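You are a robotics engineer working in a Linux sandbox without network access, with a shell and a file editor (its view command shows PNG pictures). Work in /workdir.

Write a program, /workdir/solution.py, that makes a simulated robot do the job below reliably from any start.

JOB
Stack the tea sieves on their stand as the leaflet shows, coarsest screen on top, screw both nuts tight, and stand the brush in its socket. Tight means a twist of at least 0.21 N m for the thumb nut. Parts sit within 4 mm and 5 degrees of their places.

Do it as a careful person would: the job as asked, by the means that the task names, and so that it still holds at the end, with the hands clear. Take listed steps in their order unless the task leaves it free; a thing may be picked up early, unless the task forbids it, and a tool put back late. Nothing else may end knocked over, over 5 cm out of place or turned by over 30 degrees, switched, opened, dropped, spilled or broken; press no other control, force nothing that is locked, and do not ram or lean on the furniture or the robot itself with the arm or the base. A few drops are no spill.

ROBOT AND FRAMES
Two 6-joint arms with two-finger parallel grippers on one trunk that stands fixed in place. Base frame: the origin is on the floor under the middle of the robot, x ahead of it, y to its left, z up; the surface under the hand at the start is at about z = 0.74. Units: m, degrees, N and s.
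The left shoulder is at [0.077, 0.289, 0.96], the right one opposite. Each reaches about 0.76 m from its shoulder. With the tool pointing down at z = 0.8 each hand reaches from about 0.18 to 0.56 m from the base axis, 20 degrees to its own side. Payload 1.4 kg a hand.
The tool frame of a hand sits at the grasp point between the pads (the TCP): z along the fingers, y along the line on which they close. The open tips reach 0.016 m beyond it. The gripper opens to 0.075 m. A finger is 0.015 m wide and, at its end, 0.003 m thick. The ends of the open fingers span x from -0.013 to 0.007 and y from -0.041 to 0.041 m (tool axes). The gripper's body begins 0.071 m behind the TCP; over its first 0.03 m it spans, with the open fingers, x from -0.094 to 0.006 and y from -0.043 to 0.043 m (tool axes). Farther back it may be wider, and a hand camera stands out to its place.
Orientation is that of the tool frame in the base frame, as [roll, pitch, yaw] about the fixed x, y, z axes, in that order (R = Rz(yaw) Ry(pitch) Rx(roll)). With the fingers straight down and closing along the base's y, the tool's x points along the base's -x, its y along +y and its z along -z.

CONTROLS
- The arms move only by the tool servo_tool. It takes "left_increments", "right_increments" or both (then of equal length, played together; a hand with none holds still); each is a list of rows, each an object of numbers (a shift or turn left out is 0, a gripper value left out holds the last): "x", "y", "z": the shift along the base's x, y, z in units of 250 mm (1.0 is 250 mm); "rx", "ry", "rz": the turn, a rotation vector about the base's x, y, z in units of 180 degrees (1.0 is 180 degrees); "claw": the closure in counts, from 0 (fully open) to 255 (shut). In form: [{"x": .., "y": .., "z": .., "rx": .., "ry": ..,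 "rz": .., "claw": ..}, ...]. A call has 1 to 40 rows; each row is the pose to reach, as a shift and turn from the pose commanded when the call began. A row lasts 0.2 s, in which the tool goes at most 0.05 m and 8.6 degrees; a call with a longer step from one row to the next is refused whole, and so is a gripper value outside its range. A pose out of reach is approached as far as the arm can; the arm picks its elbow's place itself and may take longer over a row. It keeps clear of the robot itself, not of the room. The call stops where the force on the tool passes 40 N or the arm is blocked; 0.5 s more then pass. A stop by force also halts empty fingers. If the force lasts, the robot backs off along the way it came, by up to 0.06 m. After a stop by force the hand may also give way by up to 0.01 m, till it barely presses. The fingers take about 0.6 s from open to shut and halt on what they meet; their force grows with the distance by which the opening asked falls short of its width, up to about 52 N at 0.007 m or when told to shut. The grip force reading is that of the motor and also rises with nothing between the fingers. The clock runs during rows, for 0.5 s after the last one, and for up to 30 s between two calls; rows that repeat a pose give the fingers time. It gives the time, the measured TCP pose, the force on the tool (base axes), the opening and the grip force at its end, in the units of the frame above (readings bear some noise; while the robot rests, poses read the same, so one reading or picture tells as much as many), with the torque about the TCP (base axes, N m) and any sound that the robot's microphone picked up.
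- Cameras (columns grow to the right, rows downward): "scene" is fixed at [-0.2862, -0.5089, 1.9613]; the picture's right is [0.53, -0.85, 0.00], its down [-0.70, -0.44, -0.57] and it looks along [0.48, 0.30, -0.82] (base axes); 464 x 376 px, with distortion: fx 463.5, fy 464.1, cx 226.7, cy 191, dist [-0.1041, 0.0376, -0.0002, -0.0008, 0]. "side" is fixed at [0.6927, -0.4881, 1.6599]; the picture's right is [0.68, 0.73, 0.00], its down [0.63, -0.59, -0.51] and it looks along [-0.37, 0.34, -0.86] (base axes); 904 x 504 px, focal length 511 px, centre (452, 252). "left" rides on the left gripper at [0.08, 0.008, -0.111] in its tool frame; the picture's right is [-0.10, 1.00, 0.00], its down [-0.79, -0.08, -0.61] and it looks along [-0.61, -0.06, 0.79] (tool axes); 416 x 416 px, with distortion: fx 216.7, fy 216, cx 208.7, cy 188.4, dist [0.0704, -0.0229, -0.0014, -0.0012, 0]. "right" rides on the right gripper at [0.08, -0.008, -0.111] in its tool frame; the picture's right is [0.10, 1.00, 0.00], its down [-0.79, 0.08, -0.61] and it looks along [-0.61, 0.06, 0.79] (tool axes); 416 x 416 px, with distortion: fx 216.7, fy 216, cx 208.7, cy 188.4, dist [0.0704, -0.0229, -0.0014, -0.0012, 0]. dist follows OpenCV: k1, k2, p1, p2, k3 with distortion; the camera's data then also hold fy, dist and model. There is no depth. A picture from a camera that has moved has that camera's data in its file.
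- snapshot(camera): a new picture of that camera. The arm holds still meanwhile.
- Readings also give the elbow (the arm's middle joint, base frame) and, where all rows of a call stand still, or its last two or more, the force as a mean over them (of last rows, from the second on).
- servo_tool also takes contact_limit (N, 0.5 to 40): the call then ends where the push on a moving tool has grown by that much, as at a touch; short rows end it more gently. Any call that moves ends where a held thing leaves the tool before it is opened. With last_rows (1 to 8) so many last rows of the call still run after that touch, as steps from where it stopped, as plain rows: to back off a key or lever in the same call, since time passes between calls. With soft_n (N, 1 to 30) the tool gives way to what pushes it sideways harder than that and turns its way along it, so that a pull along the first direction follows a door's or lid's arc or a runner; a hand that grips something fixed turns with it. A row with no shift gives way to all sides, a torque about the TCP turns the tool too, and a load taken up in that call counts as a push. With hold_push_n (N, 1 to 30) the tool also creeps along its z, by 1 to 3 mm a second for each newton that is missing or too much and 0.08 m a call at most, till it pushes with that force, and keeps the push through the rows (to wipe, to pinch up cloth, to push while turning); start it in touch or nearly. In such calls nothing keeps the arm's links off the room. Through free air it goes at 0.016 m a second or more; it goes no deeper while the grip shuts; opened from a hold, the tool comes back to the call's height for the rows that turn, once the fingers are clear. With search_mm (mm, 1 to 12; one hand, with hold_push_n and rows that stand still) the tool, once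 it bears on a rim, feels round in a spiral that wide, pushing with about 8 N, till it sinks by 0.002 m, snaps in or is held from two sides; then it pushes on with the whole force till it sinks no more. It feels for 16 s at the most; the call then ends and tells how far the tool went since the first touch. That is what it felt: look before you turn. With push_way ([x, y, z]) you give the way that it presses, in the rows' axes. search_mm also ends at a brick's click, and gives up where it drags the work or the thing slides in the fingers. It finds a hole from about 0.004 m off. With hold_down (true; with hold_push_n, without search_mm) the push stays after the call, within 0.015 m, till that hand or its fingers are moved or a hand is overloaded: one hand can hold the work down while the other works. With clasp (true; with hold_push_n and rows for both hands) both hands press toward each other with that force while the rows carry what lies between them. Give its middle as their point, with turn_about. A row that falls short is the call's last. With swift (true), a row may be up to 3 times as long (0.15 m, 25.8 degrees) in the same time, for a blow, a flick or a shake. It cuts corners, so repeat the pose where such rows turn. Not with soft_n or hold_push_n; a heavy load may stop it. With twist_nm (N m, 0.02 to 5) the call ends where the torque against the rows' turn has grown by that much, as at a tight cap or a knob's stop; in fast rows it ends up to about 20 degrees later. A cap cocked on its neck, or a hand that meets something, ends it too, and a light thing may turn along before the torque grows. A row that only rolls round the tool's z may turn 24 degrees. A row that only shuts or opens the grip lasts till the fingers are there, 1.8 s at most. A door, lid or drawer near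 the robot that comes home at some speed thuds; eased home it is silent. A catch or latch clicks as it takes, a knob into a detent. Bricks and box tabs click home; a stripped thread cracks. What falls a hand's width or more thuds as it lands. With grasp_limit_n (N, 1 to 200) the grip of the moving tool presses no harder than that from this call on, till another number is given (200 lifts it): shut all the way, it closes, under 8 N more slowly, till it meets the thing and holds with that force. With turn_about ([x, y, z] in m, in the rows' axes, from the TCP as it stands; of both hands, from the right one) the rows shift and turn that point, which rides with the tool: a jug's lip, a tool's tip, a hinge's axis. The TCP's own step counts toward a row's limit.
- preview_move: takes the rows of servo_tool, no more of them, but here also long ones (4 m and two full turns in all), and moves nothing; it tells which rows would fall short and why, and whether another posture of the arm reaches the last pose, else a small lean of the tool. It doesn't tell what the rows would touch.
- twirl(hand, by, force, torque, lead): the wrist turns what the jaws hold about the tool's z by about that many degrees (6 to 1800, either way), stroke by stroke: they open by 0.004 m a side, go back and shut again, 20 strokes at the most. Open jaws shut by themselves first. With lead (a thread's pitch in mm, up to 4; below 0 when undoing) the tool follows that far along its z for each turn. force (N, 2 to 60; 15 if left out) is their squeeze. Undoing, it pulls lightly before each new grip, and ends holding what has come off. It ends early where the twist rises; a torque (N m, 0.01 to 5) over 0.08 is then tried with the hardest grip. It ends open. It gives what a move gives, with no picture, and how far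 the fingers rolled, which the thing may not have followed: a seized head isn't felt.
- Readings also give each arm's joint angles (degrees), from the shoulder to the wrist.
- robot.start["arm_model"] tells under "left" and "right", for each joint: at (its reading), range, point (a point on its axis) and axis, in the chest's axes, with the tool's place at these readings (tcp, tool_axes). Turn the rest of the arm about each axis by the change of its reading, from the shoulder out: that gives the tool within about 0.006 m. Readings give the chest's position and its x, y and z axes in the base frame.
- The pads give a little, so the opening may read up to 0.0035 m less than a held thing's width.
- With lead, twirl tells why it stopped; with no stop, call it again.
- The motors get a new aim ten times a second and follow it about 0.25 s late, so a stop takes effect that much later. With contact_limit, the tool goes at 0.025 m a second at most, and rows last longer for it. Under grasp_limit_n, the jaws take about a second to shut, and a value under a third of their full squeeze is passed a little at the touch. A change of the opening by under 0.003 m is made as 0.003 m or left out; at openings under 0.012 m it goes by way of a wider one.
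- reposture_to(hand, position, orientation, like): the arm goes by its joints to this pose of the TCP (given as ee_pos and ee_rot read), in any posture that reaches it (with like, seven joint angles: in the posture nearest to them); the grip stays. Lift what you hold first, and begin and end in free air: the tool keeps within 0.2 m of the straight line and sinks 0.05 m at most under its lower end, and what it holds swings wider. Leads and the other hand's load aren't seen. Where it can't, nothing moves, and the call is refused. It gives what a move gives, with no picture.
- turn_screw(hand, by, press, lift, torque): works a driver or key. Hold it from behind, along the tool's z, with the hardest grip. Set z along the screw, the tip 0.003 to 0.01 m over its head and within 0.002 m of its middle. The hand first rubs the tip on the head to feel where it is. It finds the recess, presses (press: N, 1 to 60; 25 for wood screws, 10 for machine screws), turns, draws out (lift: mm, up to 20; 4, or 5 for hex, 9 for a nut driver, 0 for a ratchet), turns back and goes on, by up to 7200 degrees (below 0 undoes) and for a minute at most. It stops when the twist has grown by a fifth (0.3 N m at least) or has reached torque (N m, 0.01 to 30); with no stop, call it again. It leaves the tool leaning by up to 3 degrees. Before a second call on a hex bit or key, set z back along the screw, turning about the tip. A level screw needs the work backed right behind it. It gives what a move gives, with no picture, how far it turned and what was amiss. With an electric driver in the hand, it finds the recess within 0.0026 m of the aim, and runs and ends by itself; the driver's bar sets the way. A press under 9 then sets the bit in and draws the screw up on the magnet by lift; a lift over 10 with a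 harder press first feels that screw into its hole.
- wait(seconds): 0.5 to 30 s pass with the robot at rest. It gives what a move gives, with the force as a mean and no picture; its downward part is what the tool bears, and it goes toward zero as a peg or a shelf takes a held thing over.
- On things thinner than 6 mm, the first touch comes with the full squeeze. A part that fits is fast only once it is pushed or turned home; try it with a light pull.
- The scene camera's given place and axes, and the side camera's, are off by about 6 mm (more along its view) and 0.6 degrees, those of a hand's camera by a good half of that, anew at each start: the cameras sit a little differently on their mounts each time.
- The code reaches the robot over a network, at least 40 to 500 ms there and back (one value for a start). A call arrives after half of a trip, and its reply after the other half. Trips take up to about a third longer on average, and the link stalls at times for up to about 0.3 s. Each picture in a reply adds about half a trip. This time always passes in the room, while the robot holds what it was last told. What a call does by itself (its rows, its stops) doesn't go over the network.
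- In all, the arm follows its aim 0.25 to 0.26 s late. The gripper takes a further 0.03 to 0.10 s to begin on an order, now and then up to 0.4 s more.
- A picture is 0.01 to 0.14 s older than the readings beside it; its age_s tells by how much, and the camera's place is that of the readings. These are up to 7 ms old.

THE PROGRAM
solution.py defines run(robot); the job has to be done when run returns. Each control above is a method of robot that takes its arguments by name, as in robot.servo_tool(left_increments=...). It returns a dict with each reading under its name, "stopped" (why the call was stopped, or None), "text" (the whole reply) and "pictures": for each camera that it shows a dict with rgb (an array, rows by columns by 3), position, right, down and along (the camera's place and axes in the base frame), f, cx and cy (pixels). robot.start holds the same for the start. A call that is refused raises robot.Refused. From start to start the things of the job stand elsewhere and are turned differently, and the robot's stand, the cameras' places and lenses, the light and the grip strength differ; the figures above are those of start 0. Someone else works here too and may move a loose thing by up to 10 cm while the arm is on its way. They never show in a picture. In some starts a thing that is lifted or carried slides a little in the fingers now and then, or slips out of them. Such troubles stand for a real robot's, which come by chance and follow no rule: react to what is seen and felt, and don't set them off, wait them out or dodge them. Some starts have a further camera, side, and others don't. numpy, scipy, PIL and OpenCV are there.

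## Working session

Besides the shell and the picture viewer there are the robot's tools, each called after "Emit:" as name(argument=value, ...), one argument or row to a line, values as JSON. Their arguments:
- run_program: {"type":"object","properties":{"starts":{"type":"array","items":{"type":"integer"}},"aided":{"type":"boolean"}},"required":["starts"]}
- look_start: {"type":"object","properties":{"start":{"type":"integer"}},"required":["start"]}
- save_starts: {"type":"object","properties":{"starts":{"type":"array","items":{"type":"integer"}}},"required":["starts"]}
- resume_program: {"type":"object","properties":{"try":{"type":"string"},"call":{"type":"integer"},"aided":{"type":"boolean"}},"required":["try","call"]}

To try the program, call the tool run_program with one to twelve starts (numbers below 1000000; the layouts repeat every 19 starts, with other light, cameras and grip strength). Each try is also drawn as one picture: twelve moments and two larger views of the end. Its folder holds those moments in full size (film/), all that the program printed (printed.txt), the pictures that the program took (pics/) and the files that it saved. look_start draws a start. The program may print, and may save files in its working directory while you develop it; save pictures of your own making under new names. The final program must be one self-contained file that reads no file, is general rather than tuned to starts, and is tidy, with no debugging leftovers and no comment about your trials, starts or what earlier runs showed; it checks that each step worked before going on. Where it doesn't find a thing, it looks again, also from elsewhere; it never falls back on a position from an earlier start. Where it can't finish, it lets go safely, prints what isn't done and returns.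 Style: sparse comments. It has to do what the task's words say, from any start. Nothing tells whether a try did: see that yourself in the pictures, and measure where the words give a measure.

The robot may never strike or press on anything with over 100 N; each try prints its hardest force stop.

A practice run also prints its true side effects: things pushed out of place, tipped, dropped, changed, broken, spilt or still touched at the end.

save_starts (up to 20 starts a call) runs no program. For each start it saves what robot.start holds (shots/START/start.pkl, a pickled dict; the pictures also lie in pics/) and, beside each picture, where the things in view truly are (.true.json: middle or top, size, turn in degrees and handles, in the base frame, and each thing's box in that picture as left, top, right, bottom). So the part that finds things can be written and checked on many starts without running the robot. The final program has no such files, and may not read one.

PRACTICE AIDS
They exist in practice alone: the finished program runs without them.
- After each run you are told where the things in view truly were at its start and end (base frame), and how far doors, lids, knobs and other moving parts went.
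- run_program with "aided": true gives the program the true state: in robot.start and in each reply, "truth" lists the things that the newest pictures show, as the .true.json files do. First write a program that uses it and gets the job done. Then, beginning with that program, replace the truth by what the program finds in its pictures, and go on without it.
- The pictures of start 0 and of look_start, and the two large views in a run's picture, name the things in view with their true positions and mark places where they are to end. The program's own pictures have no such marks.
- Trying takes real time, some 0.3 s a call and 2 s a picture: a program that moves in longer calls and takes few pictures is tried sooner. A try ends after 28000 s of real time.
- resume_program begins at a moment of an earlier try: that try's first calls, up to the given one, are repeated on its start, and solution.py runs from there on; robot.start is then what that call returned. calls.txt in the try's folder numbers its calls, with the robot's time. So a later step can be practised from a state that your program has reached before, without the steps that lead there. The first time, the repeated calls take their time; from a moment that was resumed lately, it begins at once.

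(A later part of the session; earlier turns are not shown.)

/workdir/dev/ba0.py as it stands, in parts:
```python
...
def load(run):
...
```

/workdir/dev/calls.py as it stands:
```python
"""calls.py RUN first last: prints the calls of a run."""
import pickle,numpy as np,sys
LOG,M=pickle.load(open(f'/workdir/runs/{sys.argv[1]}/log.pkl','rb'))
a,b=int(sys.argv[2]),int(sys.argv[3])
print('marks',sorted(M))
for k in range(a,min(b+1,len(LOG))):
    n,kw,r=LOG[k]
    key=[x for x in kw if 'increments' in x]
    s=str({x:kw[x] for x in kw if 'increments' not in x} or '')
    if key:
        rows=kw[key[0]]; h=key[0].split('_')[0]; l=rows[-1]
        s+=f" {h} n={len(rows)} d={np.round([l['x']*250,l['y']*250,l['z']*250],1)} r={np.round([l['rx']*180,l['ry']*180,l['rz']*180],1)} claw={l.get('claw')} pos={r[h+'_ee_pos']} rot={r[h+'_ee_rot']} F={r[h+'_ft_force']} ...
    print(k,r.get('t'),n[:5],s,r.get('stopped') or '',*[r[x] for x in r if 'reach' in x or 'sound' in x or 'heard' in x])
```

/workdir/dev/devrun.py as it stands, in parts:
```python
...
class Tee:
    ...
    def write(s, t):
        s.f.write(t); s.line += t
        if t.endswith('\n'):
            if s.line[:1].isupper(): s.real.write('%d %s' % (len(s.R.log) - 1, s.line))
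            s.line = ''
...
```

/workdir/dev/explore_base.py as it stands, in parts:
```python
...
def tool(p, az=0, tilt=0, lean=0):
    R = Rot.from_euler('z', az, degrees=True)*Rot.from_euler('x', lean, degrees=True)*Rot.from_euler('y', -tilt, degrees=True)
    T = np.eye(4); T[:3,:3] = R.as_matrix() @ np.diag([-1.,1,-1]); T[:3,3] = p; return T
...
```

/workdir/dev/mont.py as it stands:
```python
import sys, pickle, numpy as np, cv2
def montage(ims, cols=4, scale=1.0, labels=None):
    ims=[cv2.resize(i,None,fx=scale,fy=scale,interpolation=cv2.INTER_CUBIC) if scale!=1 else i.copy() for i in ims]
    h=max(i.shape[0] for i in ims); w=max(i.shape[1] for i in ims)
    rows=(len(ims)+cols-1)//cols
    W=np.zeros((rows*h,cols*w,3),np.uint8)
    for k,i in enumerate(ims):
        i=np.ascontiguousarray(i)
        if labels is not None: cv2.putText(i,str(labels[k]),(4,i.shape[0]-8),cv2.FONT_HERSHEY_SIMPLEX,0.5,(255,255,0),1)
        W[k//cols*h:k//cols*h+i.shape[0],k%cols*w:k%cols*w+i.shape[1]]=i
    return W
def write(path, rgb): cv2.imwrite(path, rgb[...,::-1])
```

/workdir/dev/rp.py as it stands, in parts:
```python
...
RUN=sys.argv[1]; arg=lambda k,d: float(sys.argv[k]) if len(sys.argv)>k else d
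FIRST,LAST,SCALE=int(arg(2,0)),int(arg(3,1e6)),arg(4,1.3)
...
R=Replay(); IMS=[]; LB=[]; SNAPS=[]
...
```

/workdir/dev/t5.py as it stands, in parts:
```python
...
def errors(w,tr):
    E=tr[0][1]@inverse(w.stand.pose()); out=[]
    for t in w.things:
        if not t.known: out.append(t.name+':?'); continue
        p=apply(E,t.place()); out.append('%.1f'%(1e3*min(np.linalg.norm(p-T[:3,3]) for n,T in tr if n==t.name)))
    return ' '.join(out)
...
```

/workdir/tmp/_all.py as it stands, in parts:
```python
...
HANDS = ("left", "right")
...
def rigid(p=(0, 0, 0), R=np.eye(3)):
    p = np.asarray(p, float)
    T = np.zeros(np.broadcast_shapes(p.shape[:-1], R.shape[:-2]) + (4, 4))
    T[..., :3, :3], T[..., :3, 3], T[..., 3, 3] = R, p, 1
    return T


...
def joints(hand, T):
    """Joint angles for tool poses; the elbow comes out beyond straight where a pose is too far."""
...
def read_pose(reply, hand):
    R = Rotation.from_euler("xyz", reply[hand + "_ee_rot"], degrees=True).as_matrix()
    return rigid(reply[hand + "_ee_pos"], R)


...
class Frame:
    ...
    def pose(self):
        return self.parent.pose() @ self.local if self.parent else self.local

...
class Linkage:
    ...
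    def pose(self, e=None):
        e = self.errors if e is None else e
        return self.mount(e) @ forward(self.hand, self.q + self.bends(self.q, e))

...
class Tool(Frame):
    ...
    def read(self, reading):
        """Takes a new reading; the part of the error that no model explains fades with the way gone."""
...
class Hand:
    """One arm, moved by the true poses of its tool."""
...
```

```bash
cd /workdir; export OMP_NUM_THREADS=1; cat > dev/jq.py <<'EOF'
"""jq.py RUN a b: commanded and read joints in a replay."""
import sys,os
os.environ['Q']='1'; os.environ['NOPIC']='1'
a,b=int(sys.argv[2]),int(sys.argv[3])
open('/workdir/tmp/hk.py','w').write('''
_play=Hand.play
def play(h,aims,opening=None,**o):
    try: return _play(h,aims,opening,**o)
    finally:
        k=len(R.log)-1
        if k>=FIRST: print(k,h.name[0],len(R.log[-1][1].get(h.name+'_increments',[])),'cmd',np.degrees(joints(h.name,h.aim)).round(1),'lag',np.degrees(joints(h.name,h.aim)-h.tool.parent.q).round(1),((h.aim-h.tool.reading)[:3,3]*1e3).round(1),'p',(h.pose()[:3,3]*1e3).round(),'F',h.reply[h.name+'_ft_force'],file=sys.stderr)
Hand.play=play
def DONE(): print([(n,np.degrees(t.parent.errors[:6]).round(1),(t.parent.errors[6:9]*1e3).round(1)) for n,t in W.tools.items()])
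''')
os.environ['HOOK']='/workdir/tmp/hk.py'
exec(open('/workdir/dev/rp.py').read())
EOF
(python dev/jq.py 019_start56 200 313 2>&1 | awk '$1<208 || ($1>243 && $1<256) || $1>295' > tmp/o1.txt & python dev/jq.py 019_start45 350 378 > tmp/o2.txt 2>&1; wait); cat tmp/o1.txt tmp/o2.txt
```

```text
200 r 4 cmd [33.8 57.6 37.6 50.9  0.2 -2.8] lag [ 0.  -0.  -0.6 -0.6  0.4  0.2] [4.1 1.7 5.2] p [556.  28. 909.] F [-2.8, -2.4, -1.9]
201 r 2 cmd [33.8 58.1 37.2 50.8  0.2 -2.8] lag [-0.   0.3 -1.1 -0.6  0.3  0. ] [5.3 2.1 4.3] p [556.  28. 907.] F [-3.9, -2.3, -1.0]
202 r 2 cmd [33.7 58.7 36.3 51.1  0.1 -2.9] lag [-0.1  0.6 -1.4 -0.5  0.3  0.1] [6.1 2.1 3.4] p [557.  28. 907.] F [-3.6, -1.1, -1.1]
203 r 2 cmd [33.7 58.7 36.3 51.1  0.1 -2.9] lag [-0.1  0.7 -1.4 -0.6  0.3  0.1] [6.4 2.1 2.7] p [557.  28. 908.] F [-2.7, -2.7, -1.1]
204 r 2 cmd [33.8 66.3 14.  68.9 -0.2 -3. ] lag [ 0.1  2.4 -6.8  2.5 -0.   0. ] [ 4.   4.  10.7] p [547.  21. 926.] F [-6.2, -3.2, -1.4]
206 r 3 cmd [33.8 48.5 44.3 58.6 -2.3 -7.7] lag [ 0.1  1.9 -0.5  0.9 -0.1 -0.2] [ -2.1  -0.3 -15. ] p [521.   7. 967.] F [-12.4, -8.4, -4.2]
207 r 18 cmd [-26.8  -5.5 104.9  74.6  -4.7 -38.9] lag [-0.2 -0.3  0.1  0.1  0.  -0.1] [-1.2 -0.3  0.8] p [ 281. -420.  999.] F [-0.1, 0.8, -0.6]
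244 l 14 cmd [-22.6  56.   31.2  73.2  25.   58.7] lag [-0.1  0.7 -1.1 -0.1 -0.2 -0.4] [ 2.8 -1.4 -1. ] p [554.  59. 948.] F [-0.1, 0.0, 1.0]
245 l 3 cmd [-24.7  40.4  58.6  60.6  24.5  56.9] lag [-0.1 -0.4 -1.   0.1  0.1 -0.3] [ 2.2 -2.6  8.8] p [513.  58. 941.] F [-8.2, 2.6, -5.1]
247 l 3 cmd [-22.5  55.1  32.   73.1  25.4  59. ] lag [ 0.2 -2.4  2.7 -3.   0.3  0.2] [ 5.3 -0.9 10.4] p [550.  59. 940.] F [-3.4, 1.7, -1.7]
249 l 2 cmd [-22.7  63.3  14.   87.7  25.3  58.7] lag [ 0.1  2.  -3.9  2.5  0.3 -0.1] [-1.7  1.2 -1. ] p [542.  59. 954.] F [-0.6, 0.0, 0.7]
250 l 21 cmd [ 26.4  -3.4 102.1  77.    6.9  34.3] lag [ 0.1 -0.4 -0.1  0.1 -0.2  0.1] [-0.7  0.8  2. ] p [281. 419. 999.] F [0.3, -0.6, -1.1]
251 r 15 cmd [32.1 26.7 95.6 29.2 -3.2 -9.1] lag [-0.1  0.1 -0.3 -0.   0.1 -0.2] [ 2.4 -0.2  0.8] p [449. -53. 884.] F [-2.7, -1.3, -0.2]
253 r 15 cmd [-26.2  -5.  104.4  74.7  -4.8 -38.3] lag [ 0.   0.7 -1.2  0.7  0.1 -0.1] [ 1.7 -1.2  2.3] p [ 279. -418.  997.] F [-0.7, 1.2, -0.8]
254 l 21 cmd [-22.7  63.2  14.   85.7  25.2  58.7] lag [ 0.   3.  -7.5  2.3  0.3  0.3] [ 6.7 -3.6  7.7] p [541.  61. 948.] F [4.9, -1.5, 0.7]
297 r 17 cmd [26.7 57.  27.8 67.7  0.3 -3.9] lag [-0.3  0.8 -1.6  0.3 -0.4 -0.4] [ 3.6 -0.9  0.7] p [559. -52. 952.] F [8.8, 3.6, 2.5]
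298 r 3 cmd [30.9 56.3 28.4 67.7  2.5 -0.2] lag [-0.1  1.2 -3.4  1.   0.3 -0. ] [4.8 1.1 6.2] p [539. -22. 949.] F [0.1, 0.0, -1.2]
300 r 5 cmd [23.3 59.7 21.8 71.1 -1.1 -6.9] lag [-0.2  2.4 -4.6  2.  -0.3 -0.4] [ 3.4 -0.   0.1] p [573. -81. 955.] F [0.1, -0.6, 0.0]
302 r 3 cmd [27.  57.6 25.8 69.1  0.6 -3.6] lag [ 0.1  1.4 -3.5  1.5  0.3  0.2] [2.7 1.1 4.3] p [557. -52. 951.] F [10.7, 5.5, 3.2]
304 r 6 cmd [26.7 66.6 14.  77.5  0.2 -3.7] lag [-0.1  3.4 -6.4  3.4 -0.2 -0.1] [ 0.2 -0.1 -2.3] p [554. -57. 926.] F [5.7, 2.7, 3.2]
305 r 3 cmd [26.6 61.9 23.1 69.9 -0.  -3.9] lag [-0.   1.8 -3.8  0.1  0.  -0.2] [8.4 3.5 2.7] p [555. -56. 926.] F [-10.6, -5.7, -3.2]
307 r 4 cmd [26.5 68.  14.  75.7  0.2 -3.8] lag [ -0.1   7.3 -11.9   5.3   0.2  -0. ] [  5.2   0.6 -11.9] p [553. -57. 924.] F [-13.6, -6.5, 0.2]
308 r 2 cmd [26.4 67.4 14.  76.1  0.1 -3.7] lag [-0.2  3.7 -6.2  1.6  0.3 -0.1] [ 7.3  0.5 -4.6] p [550. -58. 922.] F [4.8, 1.5, 2.4]
309 r 2 cmd [26.4 67.9 14.  75.2  0.3 -3.9] lag [-0.2  3.9 -4.9  0.3  0.3 -0.3] [  9.3   1.1 -11.5] p [552. -57. 925.] F [-7.0, -3.1, 1.8]
310 r 2 cmd [26.4 67.3 14.  76.   0.2 -3.9] lag [-0.2  3.6 -4.6  0.4  0.3 -0.3] [  8.3   1.  -10.8] p [550. -58. 929.] F [-6.9, -1.8, 2.0]
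311 r 4 cmd [26.4 62.1 26.6 68.7  0.2 -3.9] lag [-0.2  2.3 -0.3 -1.3  0.3 -0.4] [  5.5  -0.6 -18.3] p [553. -57. 928.] F [-6.4, -2.2, 5.4]
312 r 9 cmd [26.3 69.8 14.  75.9  0.2 -4. ] lag [-0.3  5.1 -4.3  0.6  0.6 -0.2] [  5.8  -2.2 -26.4] p [552. -57. 922.] F [-0.2, 2.0, 8.1]
313 r 3 cmd [26.4 70.2 14.  75.8  0.2 -3.9] lag [-0.2  6.5 -6.2  1.8  0.6 -0.2] [  4.7  -1.6 -30.1] p [553. -56. 922.] F [-3.2, -0.9, 7.6]
313 r 3 cmd [26.4 70.2 14.  75.8  0.2 -3.9] lag [-0.2  6.5 -6.2  1.8  0.6 -0.2] [  4.7  -1.6 -30.1] p [553. -56. 922.] F [-3.2, -0.9, 7.6]
[('left', array([-0.2, -0.1,  0.2, -3.5, -1.7,  1.4]), array([-1.7, -1.4, -3.1])), ('right', array([-0.2,  0.1, -0.5, -1.3, -1.2,  2.3]), array([ 3.2, -2.6, -1.8]))]
350 l 15 cmd [-16.2   7.9 138.6  21.9   2.5  11.4] lag [ 0.   1.2  0.6 -1.5 -0.2 -0. ] [-0.8  0.8 -6.7] p [306. 229. 812.] F [3.8, -2.2, -0.5]
352 l 5 cmd [-15.8  12.5 140.6  15.9   2.5  11.1] lag [-0.2  1.7  0.6 -1.8 -0.3 -0.3] [-1.9  0.3 -8.4] p [305. 230. 789.] F [0.3, -0.9, 1.7]
353 l 2 cmd [-16.3  12.  140.5  16.1   2.2  11.1] lag [-0.4  1.3  0.4 -1.4 -0.5 -0.2] [-0.8 -0.3 -6.2] p [305. 229. 789.] F [1.8, -1.1, -0.6]
355 l 5 cmd [-16.4  16.6 141.9  10.5   2.3  11.1] lag [-0.5  2.   0.2 -1.5 -0.6 -0.2] [-2.1 -0.1 -8.3] p [305. 229. 770.] F [-0.2, 0.2, 1.1]
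356 l 2 cmd [-16.5  16.1 141.7  10.6   2.2  11.2] lag [-0.5  1.6 -0.  -1.2 -0.6 -0.2] [-0.  -0.7 -6. ] p [305. 229. 770.] F [0.7, 0.1, 0.1]
357 l 2 cmd [-16.5  16.5 141.5  10.5   2.2  11.1] lag [-0.5  1.8  0.1 -1.5 -0.6 -0.2] [-0.9 -0.4 -7.5] p [306. 229. 770.] F [-1.1, 1.1, 0.2]
358 l 2 cmd [-16.5  16.5 141.5  10.5   2.2  11.1] lag [-0.5  1.7  0.2 -1.5 -0.5 -0.1] [-0.8 -0.4 -7. ] p [306. 229. 769.] F [-1.6, 0.7, 0.4]
359 l 3 cmd [-15.9   7.9 138.5  21.6   2.8  11.3] lag [-0.1  0.7  0.3 -1.3 -0.3  0. ] [ 1.3  0.3 -3.9] p [306. 228. 809.] F [-0.3, 0.1, -3.1]
361 l 16 cmd [-8.2 33.3 66.  65.9  0.5  0.4] lag [ 0.1  0.6  0.5 -0.6 -0.3 -0.1] [ 0.8  1.5 -6.1] p [494. 234. 964.] F [-11.0, 2.5, -4.4]
362 l 3 cmd [-3.8 33.6 63.7 67.2  2.1  4.9] lag [-0.  -0.1  1.5 -1.4 -0.   0.4] [ 0.3  0.4 -5.8] p [501. 267. 971.] F [-3.7, 0.5, -1.9]
364 l 5 cmd [-12.9  32.4  65.6  66.4  -0.5  -3.8] lag [-0.2 -0.6  1.3 -1.2 -0.7 -0.2] [-0.   0.2 -1.6] p [488. 199. 967.] F [4.9, -0.8, 1.0]
366 l 3 cmd [-8.5 32.6 65.3 66.5  0.8  0.6] lag [ 0.  -0.5  1.3 -1.2  0.   0.3] [ 0.1  0.2 -2.3] p [494. 233. 968.] F [0.4, 0.3, -0.5]
368 l 5 cmd [-8.8 39.4 58.9 71.6 -0.3  0.7] lag [-0.1  0.5  0.7 -0.6 -0.4  0.2] [-0.2  0.6 -6.7] p [497. 233. 951.] F [-3.3, 1.1, -1.6]
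369 l 2 cmd [-8.7 39.8 59.1 71.6 -0.3  0.5] lag [-0.1  0.4  1.1 -0.9 -0.4 -0.1] [-0.4  0.5 -7.5] p [497. 234. 947.] F [-2.8, 0.7, -1.9]
371 l 3 cmd [-9.  40.7 59.1 71.  -0.9  0.2] lag [-0.2  0.4  1.1 -1.  -0.5 -0. ] [-0.1 -0.3 -8. ] p [498. 233. 941.] F [-1.6, -0.4, 0.1]
372 l 2 cmd [-9.  40.2 59.2 71.2 -0.6  0.5] lag [-0.2 -0.1  1.4 -1.2 -0.3  0. ] [-0.3 -0.6 -5.6] p [497. 234. 942.] F [-2.7, 0.3, -2.4]
373 l 2 cmd [-9.  40.  59.2 71.1 -0.6  0.3] lag [-0.2 -0.2  1.6 -1.4 -0.2 -0.1] [-0.2 -0.5 -5.6] p [498. 233. 943.] F [10.9, -1.2, 2.6]
374 l 2 cmd [-8.9 40.1 59.2 71.2 -0.5  0.4] lag [-0.1 -0.3  1.5 -1.2 -0.2  0. ] [-0.6 -0.4 -4.5] p [498. 233. 941.] F [-8.3, 0.5, -3.8]
375 l 7 cmd [-8.9 39.9 63.2 67.4 -0.5  0.4] lag [-0.1  0.5  2.4 -1.8 -0.2  0. ] [ -2.5  -0.1 -14.3] p [500. 233. 936.] F [5.2, -0.3, 4.9]
376 l 6 cmd [-9.  37.4 67.5 65.6 -0.5  0.3] lag [-0.2  0.6  2.4 -0.1 -0.2 -0.1] [-10.3   0.5 -14.8] p [499. 233. 935.] F [3.5, 0.3, 3.8]
377 l 4 cmd [-8.9 39.6 64.3 66.6 -0.5  0.4] lag [-0.1  1.5  1.3 -0.8 -0.2  0. ] [ -2.8  -0.1 -16.9] p [499. 233. 935.] F [-3.1, 0.4, 2.8]
378 l 6 cmd [-8.8 40.7 54.  75.7 -0.4  0.4] lag [-0.1  0.6  0.7 -0.6 -0.1  0.1] [ 0.   0.  -7.1] p [497. 233. 963.] F [-1.8, 0.4, -0.4]
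[('left', array([ 0.3, -0.1, -0.1, -1.2,  1.3,  2.7]), array([-1.6, -1.9, -5.4])), ('right', array([-0. ,  0.1, -0.1, -2.7,  1.3,  3.2]), array([-7.7,  1.8,  1. ]))]
```

```bash
cd /workdir; export OMP_NUM_THREADS=1; cat > dev/lagdump.py <<'EOF'
"""Reconstructs commanded and read poses of all servo calls -> tmp/lag.pkl"""
exec(open('/workdir/dev/lib.py').read())
OUT={}
for run in sorted(glob.glob('runs/018_*')+glob.glob('runs/019_*')):
    LOG,M=pickle.load(open(run+'/log.pkl','rb'))
    aim={h:read_pose(LOG[0][2],h) for h in HANDS}; ok={h:True for h in HANDS}; D=[]
    for k,(n,kw,r) in enumerate(LOG):
        if n!='servo_tool': continue
        h=[a[:-11] for a in kw if 'incr' in a][0]; rows=kw[h+'_increments']
        P=[rigid(aim[h][:3,3]+.25*np.array([w[a] for a in 'xyz']),Rotation.from_rotvec(np.pi*np.array([w['r'+a] for a in 'xyz'])).as_matrix()@aim[h][:3,:3]) for w in rows]
        T=read_pose(r,h); short=any('out of reach' in a for a in r)
        if short: ok[h]=False
        if r['stopped']: aim[h]=T; ok[h]=True; D.append(dict(k=k,h=h,ok=False,cmd=joints(h,T),q=joints(h,T))); continue
        D.append(dict(k=k,h=h,ok=ok[h],before=joints(h,aim[h]),way=joints(h,np.array(P)),cmd=joints(h,P[-1]),q=joints(h,T),w=r[h+'_grip_width'],f=r[h+'_grasp_force'],F=r[h+'_ft_force'],J=r[h+'_joint angles'],t=r['t']))
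        aim[h]=P[-1]
    OUT[run[5:]]=D
pickle.dump(OUT,open('tmp/lag.pkl','wb'))
EOF
python dev/lagdump.py; cat > tmp/x.py <<'EOF'
exec(open('/workdir/dev/lib.py').read())
D=pickle.load(open('tmp/lag.pkl','rb'))
for run,d in D.items():
  for h in HANDS:
    X=[e for e in d if e['h']==h and e['ok'] and len(e['way'])>6 and e['f']<5 and np.degrees(e['cmd'][2])>45]
    if len(X)<8: continue
    lag=np.degrees([e['cmd']-e['q'] for e in X]); 
    s=np.array([np.tanh((e['way'][-1]-e['way'][-4])/.004) for e in X])
    co=np.array([np.linalg.lstsq(np.c_[np.ones(len(X)),s[:,j]],lag[:,j],rcond=None)[0] for j in range(6)])
    print(run[4:],h[0],len(X),'bias',co[:,0].round(1),'fric',co[:,1].round(1),'res',(lag-co[:,0]-co[:,1]*s).std(0).round(1))
EOF
python tmp/x.py
```

```text
start19 l 33 bias [ 0.  -0.1  0.1 -0.3  0.1  0.1] fric [0.3 0.4 0.1 0.1 0.2 0.2] res [0.2 0.3 0.4 0.3 0.2 0.3]
start19 r 32 bias [ 0.  -0.1 -0.1  0.1  0.   0.1] fric [0.2 0.4 0.3 0.2 0.2 0.3] res [0.1 0.2 0.4 0.3 0.2 0.2]
start21 l 46 bias [-0.  -0.   0.  -0.   0.1  0.2] fric [0.1 0.2 0.1 0.  0.1 0.1] res [0.1 0.3 0.5 0.4 0.2 0.3]
start21 r 15 bias [ 0.  -0.   0.  -0.2 -0.  -0.1] fric [0.1 0.3 0.2 0.2 0.3 0.2] res [0.1 0.3 0.3 0.4 0.2 0.2]
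start22 l 33 bias [ 0.1 -0.1 -0.   0.1  0.1  0.1] fric [0.3 0.4 0.3 0.3 0.2 0.3] res [0.2 0.2 0.4 0.4 0.2 0.3]
start22 r 8 bias [ 0.1 -0.  -0.1 -0.1  0.1  0.2] fric [0.1 0.3 0.3 0.1 0.2 0. ] res [0.1 0.2 0.3 0.3 0.1 0.4]
start24 l 18 bias [ 0.1 -0.  -0.  -0.1  0.1  0.2] fric [0.1 0.2 0.1 0.3 0.2 0.1] res [0.3 0.3 0.5 0.3 0.2 0.2]
start24 r 13 bias [ 0.1 -0.1 -0.6  0.2  0.   0. ] fric [ 0.2  0.4 -0.2 -0.   0.2  0.2] res [0.2 0.2 0.4 0.4 0.2 0.2]
start28 l 19 bias [-0.1  0.2 -0.5  0.5  0.  -0. ] fric [-0.   0.5  0.6  0.6  0.2  0.1] res [0.2 0.3 0.6 0.5 0.2 0.2]
start28 r 33 bias [ 0.   0.2 -0.2  0.   0.1  0.2] fric [0.1 0.3 0.4 0.3 0.2 0.2] res [0.1 0.3 0.4 0.3 0.1 0.3]
start30 l 22 bias [-0.1  0.1 -0.1 -0.1 -0.1  0.1] fric [0.2 0.2 0.2 0.2 0.3 0.2] res [0.2 0.3 0.4 0.3 0.2 0.3]
start35 l 72 bias [-0.  -0.1  0.   0.   0.1  0.3] fric [0.1 0.3 0.2 0.1 0.3 0.2] res [0.1 0.2 0.3 0.3 0.2 0.4]
start35 r 26 bias [ 0.   0.1 -0.3  0.2 -0.   0. ] fric [0.1 0.3 0.3 0.2 0.2 0.2] res [0.1 0.2 0.3 0.3 0.2 0.2]
start36 l 19 bias [ 0.  -0.   0.  -0.1  0.1 -0. ] fric [0.1 0.3 0.3 0.1 0.2 0.2] res [0.1 0.1 0.2 0.2 0.2 0.1]
start39 l 35 bias [ 0.  -0.2  0.2 -0.1  0.  -0.1] fric [0.2 0.4 0.3 0.  0.2 0.3] res [0.1 0.2 0.2 0.2 0.1 0.2]
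start39 r 30 bias [-0. -0.  0.  0. -0. -0.] fric [ 0.2  0.3  0.1 -0.   0.3  0.2] res [0.1 0.2 0.4 0.4 0.1 0.2]
start41 l 43 bias [-0.2 -0.1  0.3 -0.2  0.   0.2] fric [-0.   0.3  0.4  0.4  0.2  0.3] res [0.2 0.3 0.6 0.6 0.2 0.4]
start41 r 16 bias [-0.1  0.1 -0.2  0.2 -0.1  0. ] fric [0.2 0.4 0.2 0.2 0.2 0.2] res [0.3 0.3 0.5 0.4 0.2 0.3]
start42 l 36 bias [ 0.   0.1  0.1 -0.2  0.1  0.2] fric [0.1 0.1 0.1 0.  0.1 0.2] res [0.1 0.2 0.3 0.3 0.2 0.2]
start42 r 34 bias [ 0.  -0.1 -0.   0.   0.   0.1] fric [0.1 0.3 0.1 0.1 0.2 0.1] res [0.1 0.2 0.3 0.2 0.1 0.2]
start44 l 37 bias [ 0.1 -0.  -0.   0.1  0.   0. ] fric [0.2 0.3 0.3 0.1 0.3 0.2] res [0.1 0.2 0.3 0.3 0.1 0.2]
start44 r 9 bias [ 0.  -0.1  0.1  0.  -0.1 -0. ] fric [0.1 0.4 0.3 0.2 0.1 0.1] res [0.2 0.2 0.3 0.3 0.1 0.3]
start45 r 10 bias [ 0.1  0.   0.1 -0.2 -0.   0. ] fric [0.1 0.3 0.2 0.2 0.2 0.1] res [0.1 0.2 0.3 0.2 0.1 0.2]
start46 l 25 bias [-0.   0.1 -0.2  0.1  0.  -0.1] fric [0.1 0.3 0.3 0.2 0.2 0.1] res [0.1 0.2 0.3 0.3 0.1 0.2]
start46 r 12 bias [ 0.  -0.   0.  -0.1 -0.1 -0. ] fric [0.2 0.3 0.4 0.2 0.2 0.3] res [0.2 0.1 0.2 0.3 0.2 0.1]
start48 l 33 bias [ 0.   0.1 -0.  -0.1  0.1  0.1] fric [0.2 0.4 0.3 0.2 0.3 0.3] res [0.1 0.2 0.4 0.2 0.2 0.2]
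start48 r 14 bias [-0.1 -0.3  0.3 -0.2  0.  -0.1] fric [0.2 0.3 0.1 0.1 0.1 0.3] res [0.2 0.5 1.  0.5 0.1 0.2]
start50 l 37 bias [-0.1  0.1 -0.2  0.1 -0.1 -0. ] fric [0.1 0.4 0.3 0.2 0.2 0.1] res [0.1 0.2 0.4 0.3 0.1 0.2]
start50 r 35 bias [-0.3  0.3 -0.5  0.4 -0.2 -0.3] fric [0.1 0.5 0.4 0.3 0.1 0.2] res [0.2 0.3 0.5 0.5 0.2 0.3]
start51 r 34 bias [-0.1 -0.  -0.1 -0.  -0.1 -0.1] fric [0.2 0.3 0.1 0.2 0.2 0.2] res [0.2 0.2 0.3 0.3 0.2 0.3]
start52 l 33 bias [ 0.  -0.2  0.2  0.   0.   0.2] fric [0.1 0.4 0.4 0.2 0.3 0.2] res [0.1 0.2 0.3 0.2 0.2 0.2]
start52 r 36 bias [ 0.1 -0.1  0.1 -0.2  0.1  0.1] fric [0.1 0.3 0.1 0.2 0.3 0.2] res [0.2 0.2 0.3 0.3 0.2 0.5]
start53 l 17 bias [-0.  -0.2  0.1  0.   0.  -0. ] fric [0.2 0.5 0.3 0.1 0.3 0.3] res [0.1 0.1 0.2 0.2 0.2 0.2]
start53 r 26 bias [-0.1 -0.1 -0.   0.   0.   0.1] fric [0.2 0.2 0.2 0.2 0.2 0.1] res [0.1 0.3 0.6 0.4 0.2 0.2]
start56 l 28 bias [-0.1  0.  -0.1 -0.  -0.  -0.1] fric [0.2 0.2 0.1 0.2 0.2 0.2] res [0.3 0.3 0.5 0.3 0.2 0.3]
start56 r 30 bias [-0.   0.  -0.1  0.  -0.1  0. ] fric [0.1 0.4 0.4 0.3 0.2 0.2] res [0.2 0.3 0.5 0.4 0.2 0.2]
```

```bash
cd /workdir; export OMP_NUM_THREADS=1; (python dev/jq.py 019_start45 52 352 2>&1 | awk '$1<72 || $1>338' > tmp/o1.txt & python dev/jq.py 019_start51 76 92 > tmp/o2.txt 2>&1; wait); cat tmp/o1.txt tmp/o2.txt; python dev/calls.py 019_start45 345 349 | cut -c1-250
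```

```text
52 l 3 cmd [-16.9  25.6 107.6  19.2  23.4  34.3] lag [-0.  -0.  -0.8  0.7  0.   0. ] [ 2.  -0.7  3.1] p [467. 129. 847.] F [-0.5, -0.2, -1.4]
54 l 4 cmd [-17.5  40.4  69.1  60.9   9.4  38.7] lag [-0.2  0.6 -0.7  0.2 -0.2  0.1] [ 1.4 -1.1 -1.3] p [495. 161. 892.] F [-3.4, 1.0, -1.6]
56 l 17 cmd [-19.9  50.3  51.7  76.7 -15.4 -82.2] lag [-0.1  0.3  0.1 -0.2 -0.2 -0.3] [ 0.  -0.5 -3. ] p [512. 135. 893.] F [5.5, -1.9, 1.2]
58 l 25 cmd [ -19.2   52.3   48.2   86.6  -14.5 -117.3] lag [ 0.1 -0.5  0.9 -0.5 -0.   0.2] [-0.7  1.5 -0.3] p [512. 140. 890.] F [-0.5, -0.2, -1.5]
59 l 21 cmd [-18.   24.8 107.9  18.4  19.3  27.4] lag [ 0.5  0.1 -0.2  0.8  0.9  0.8] [-0.9  1.6  0.2] p [469. 126. 853.] F [-3.9, 1.4, -1.2]
61 l 5 cmd [-17.8  27.3 109.7  14.4  19.6  27.7] lag [-0.1  0.3  0.1 -0.6  0.  -0.3] [ 0.9 -1.  -1.6] p [466. 130. 833.] F [-0.2, 0.5, 0.3]
63 l 4 cmd [-17.9  29.9 111.3  10.1  19.3  27.2] lag [-0.3  0.4  0.1 -0.5 -0.2 -0.3] [-0.2 -1.6 -2.4] p [466. 131. 813.] F [-3.5, 0.1, -1.1]
64 l 2 cmd [-17.9  29.9 111.3  10.1  19.3  27.2] lag [-0.2  0.3 -0.1 -0.2 -0.9 -0.3] [ 0.6  0.7 -2.2] p [465. 128. 813.] F [-1.8, 0.2, 1.1]
65 l 4 cmd [-17.7  24.8 108.   16.5  20.2  27.8] lag [-0.  -0.9 -0.4 -1.6 -0.1 -0.2] [ 9.6 -3.3 10.5] p [463. 129. 845.] F [8.9, -2.6, -2.6]
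67 l 3 cmd [-17.1  27.  105.2  22.3  22.4  37.1] lag [-0.1 -0.3 -0.3 -1.6  0.   0.3] [ 8.7 -3.1  5.7] p [459. 135. 841.] F [-4.4, 0.8, -1.0]
69 l 3 cmd [-17.3  28.5 106.1  19.9  22.1  36.9] lag [-0.3 -0.2 -0.2 -1.7 -0.4  0. ] [ 7.9 -3.8  4.1] p [461. 135. 831.] F [-0.1, 0.4, -1.4]
71 l 3 cmd [-17.6  29.3 106.8  18.4  21.7  36.7] lag [-0.3  0.  -0.7 -1.3 -0.2  0.1] [ 8.7 -4.5  4.6] p [458. 135. 822.] F [-2.4, 1.4, -0.6]
339 l 2 cmd [-28.7  36.7  72.5  44.7 -12.5 -23.9] lag [ 0.1 -0.5  0.7 -0.6  1.3  2.7] [-1.2 -0.5  0.6] p [511.  76. 914.] F [2.2, -2.9, 1.5]
340 l 2 cmd [-28.4  36.3  73.3  43.8 -11.  -21. ] lag [ 0.  -0.4  0.6 -0.4  1.2  2.8] [-1.9 -0.5  0.5] p [511.  76. 914.] F [2.1, -1.8, 0.5]
341 l 2 cmd [-28.1  35.9  73.9  43.   -9.4 -18. ] lag [ 0.  -0.3  0.3  0.1  1.2  2.8] [-2.4 -0.2  0.7] p [512.  76. 914.] F [1.2, -0.8, -0.1]
342 l 2 cmd [-27.8  35.6  74.4  42.4  -7.8 -15.1] lag [ 0.1 -0.6  0.8 -0.2  1.2  2.1] [-2.9  0.2  0.6] p [512.  76. 914.] F [2.1, -1.3, -0.7]
343 l 2 cmd [-27.4  35.4  74.8  41.9  -6.2 -12.2] lag [ 0.1 -0.4  0.4  0.3  1.1  2.3] [-3.4  0.6  0.7] p [513.  76. 914.] F [3.3, -2.0, 0.2]
344 l 2 cmd [-27.1  35.2  75.1  41.6  -4.5  -9.3] lag [ 0.1 -0.3  0.1  0.7  1.5  3.3] [-3.6  0.7  1. ] p [513.  76. 914.] F [3.5, -1.7, -0.4]
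345 l 2 cmd [-26.8  35.1  75.3  41.3  -2.9  -6.4] lag [ 0.1 -0.4  0.2  0.8  1.6  3.5] [-4.   1.1  1. ] p [514.  76. 914.] F [3.2, -3.0, 0.4]
346 l 2 cmd [-26.4  35.1  75.4  41.2  -1.2  -3.5] lag [ 0.2 -0.5  0.3  0.7  2.   4.3] [-4.3  1.4  1.1] p [514.  76. 914.] F [2.8, -2.7, -0.7]
347 l 2 cmd [-26.8  34.4  76.7  39.9  -3.3  -7.8] lag [-0.  -1.2  1.6 -0.4 -0.  -0. ] [-4.3  1.8  1.2] p [514.  76. 914.] F [-0.7, -0.4, 0.1]
348 l 2 cmd [-26.7  35.1  69.   46.9  -3.3  -7.7] lag [-0.  -0.3 -0.7  0.4  0.1 -0.1] [ 1.  -1.   6.3] p [513.  77. 937.] F [-0.7, 0.0, -1.9]
350 l 15 cmd [-16.2   7.9 138.6  21.9   2.5  11.4] lag [ 0.   1.2  0.6 -1.5 -0.2 -0. ] [-0.8  0.8 -6.7] p [306. 229. 812.] F [3.8, -2.2, -0.5]
352 l 5 cmd [-15.8  12.5 140.6  15.9   2.5  11.1] lag [-0.2  1.7  0.6 -1.8 -0.3 -0.3] [-1.9  0.3 -8.4] p [305. 230. 789.] F [0.3, -0.9, 1.7]
352 l 5 cmd [-15.8  12.5 140.6  15.9   2.5  11.1] lag [-0.2  1.7  0.6 -1.8 -0.3 -0.3] [-1.9  0.3 -8.4] p [305. 230. 789.] F [0.3, -0.9, 1.7]
[('left', array([ 0.3, -0.1, -0.1, -1.2,  1.3,  2.7]), array([-1.6, -1.6, -5.2])), ('right', array([-0. ,  0.1, -0.1, -2.7,  1.3,  3.2]), array([-7.8,  1.8,  1. ]))]
77 l 4 cmd [  2.    8.5 149.5  -6.2 -15.2 -21.9] lag [-0.   0.4  0.1 -0.3 -0.1  0. ] [-1.1  0.1 -1.9] p [352. 333. 784.] F [-0.7, 0.5, 0.9]
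78 l 2 cmd [  2.    8.5 149.5  -6.2 -15.2 -21.9] lag [-0.1  0.3  0.1 -0.2 -0.3 -0. ] [-1.   0.2 -1.4] p [352. 333. 783.] F [-0.1, 0.6, 0.9]
79 l 3 cmd [  2.1   0.1 145.8   4.6 -15.5 -21.7] lag [-0.  -0.6 -0.4 -0.6 -0.8  0.1] [6.4 2.6 5.9] p [350. 333. 816.] F [-3.3, 0.2, -2.0]
81 l 31 cmd [ -9.  -28.5 155.5  23.4  -4.1  -3. ] lag [0. 0. 0. 0. 0. 0.] [0. 0. 0.] p [272. 274. 857.] F [3.1, -0.5, -1.4]
83 l 12 cmd [  1.9   4.5 145.6   1.2 -17.6 -26.3] lag [ 0.6 -0.2 -0.4  0.1  0.5  0.3] [2.7 2.  2.3] p [359. 336. 805.] F [-2.3, -0.7, -1.8]
85 l 4 cmd [  2.3   7.6 146.7  -2.6 -17.4 -25.7] lag [ 0.1 -0.4  0.  -0.4 -0.5  0.2] [2.1 1.9 2.4] p [359. 337. 791.] F [0.5, 0.3, -0.9]
87 l 3 cmd [  2.1   9.3 147.6  -5.2 -17.6 -25.8] lag [-0.1 -0.2  0.2 -0.6 -0.6  0.1] [1.2 1.4 1.1] p [358. 337. 783.] F [0.0, 0.4, -0.1]
88 l 2 cmd [  2.1   9.3 147.6  -5.2 -17.6 -25.8] lag [-0.2 -0.2  0.2 -0.6 -0.8  0.1] [1.4 1.3 1.5] p [358. 337. 783.] F [0.9, 0.1, 0.6]
89 l 3 cmd [  2.3   1.1 143.7   7.6 -16.8 -25.9] lag [-0.1 -0.3 -0.   0.2 -0.1 -0.1] [ 0.2 -0.1  1.4] p [358. 337. 822.] F [-0.1, -1.0, -2.2]
91 l 2 cmd [  2.2  -0.5 145.3   6.8 -14.9 -21.8] lag [-0.3 -0.5  0.6 -0.2 -0.2 -0.1] [-2.1 -0.9 -0.3] p [356. 335. 824.] F [0.9, 0.0, 0.5]
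92 l 0 cmd [  2.2  -0.5 145.3   6.8 -14.9 -21.8] lag [-0.3 -0.4  0.6 -0.2 -0.2 -0.2] [-1.9 -1.3 -0.4] p [355. 335. 825.] F [0.9, 0.0, 0.5]
[('left', array([ 0.4,  0.5,  0.2,  1.6,  1.6, -2.2]), array([14.8,  0.5, -5.3])), ('right', array([-0.2,  0.2,  0.3, -3. , -0.4, -0.4]), array([-7.6, -0.9, -0.2]))]
marks [10, 30, 82, 104, 123, 143, 163, 186, 225, 248, 274, 349]
345 689.2 servo  left n=2 d=[ 0.   0.3 -0. ] r=[-0.1  0.1 -3. ] claw=None pos=[0.5097, 0.0778, 0.9133] rot=[-179.0, 29.1, 164.4] F=[3.2, -3.0, 0.4] M=[0.0, 0.11, 0.47] w=0.0282 
346 690.5 servo  left n=2 d=[ 0.1  0.3 -0. ] r=[-0.1  0.1 -3. ] claw=None pos=[0.51, 0.0779, 0.9132] rot=[-178.9, 29.0, 162.2] F=[2.8, -2.7, -0.7] M=[0.08, 0.19, 0.61] w=0.0282 
347 692.1 servo {'grasp_limit_n': 200} left n=2 d=[0. 0. 0.] r=[0. 0. 0.] claw=105 pos=[0.51, 0.0775, 0.9131] rot=[-179.0, 29.1, 162.1] F=[-0.7, -0.4, 0.1] M=[-0.03, 0.02, 0.05] w=0.0442  row 1 (row 1: the arm can't take that pose from this posture; 
348 693.4 servo  left n=2 d=[ 4.6 -1.6 28.8] r=[0. 0. 0.] claw=None pos=[0.5094, 0.0786, 0.9368] rot=[-179.2, 28.5, 162.0] F=[-0.7, 0.0, -1.9] M=[0.0, -0.03, 0.07] w=0.0442 
349 None snaps {'camera': 'left'} 
```

```bash
cd /workdir; export OMP_NUM_THREADS=1; grep -n "find stand" runs/019_*/trace.txt | cut -c1-80; (V=1 N=6 python dev/rp.py 019_start44 231 246 1.3 | grep "^ @" | cut -c1-250 > tmp/o1.txt; cp tmp/a.png tmp/b.png) ; cat tmp/o1.txt
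```

```text
runs/019_start41/trace.txt:129:@339 find stand
runs/019_start44/trace.txt:81:@237 find stand
runs/019_start56/trace.txt:85:@249 find stand
 @ 234 stand:0.94/0.43/0/114 lid:0.91/0.48/4/49 bar:1.00/0.54/2/73 nut:0.61/0.28/1/43 nut:1.00/0.57/0/21 tray:1.00/0.38/0/43
 @ 236 stand:0.13/0.07/3/121! lid:0.12/-0.03/1/49! bar:0.38/0.09/2/78! nut:0.00/-0.05/0/45! tray:0.94/0.38/0/36
 @ 239 stand:0.83/0.32/38/168! pan:0.07/0.16/3/19! ring:0.11/-0.26/0/22! ring:0.53/-0.03/0/18! ring:0.12/0.24/0/16! lid:0.76/0.49/6/38 bar:0.70/0.29/25/78 nut:0.19/0.04/0/26! nut:0.88/0.57/2/26 brush:0.66/0.24/1/18 tray:0.94/0.46/0/87
 @ 242 stand:0.66/0.20/16/89 lid:0.71/0.36/10/73 bar:0.90/0.42/1/101 nut:0.09/0.00/2/45!
 @ 246 lid:0.80/0.36/0/60 bar:0.91/0.51/4/117 nut:0.07/0.01/0/49!
```

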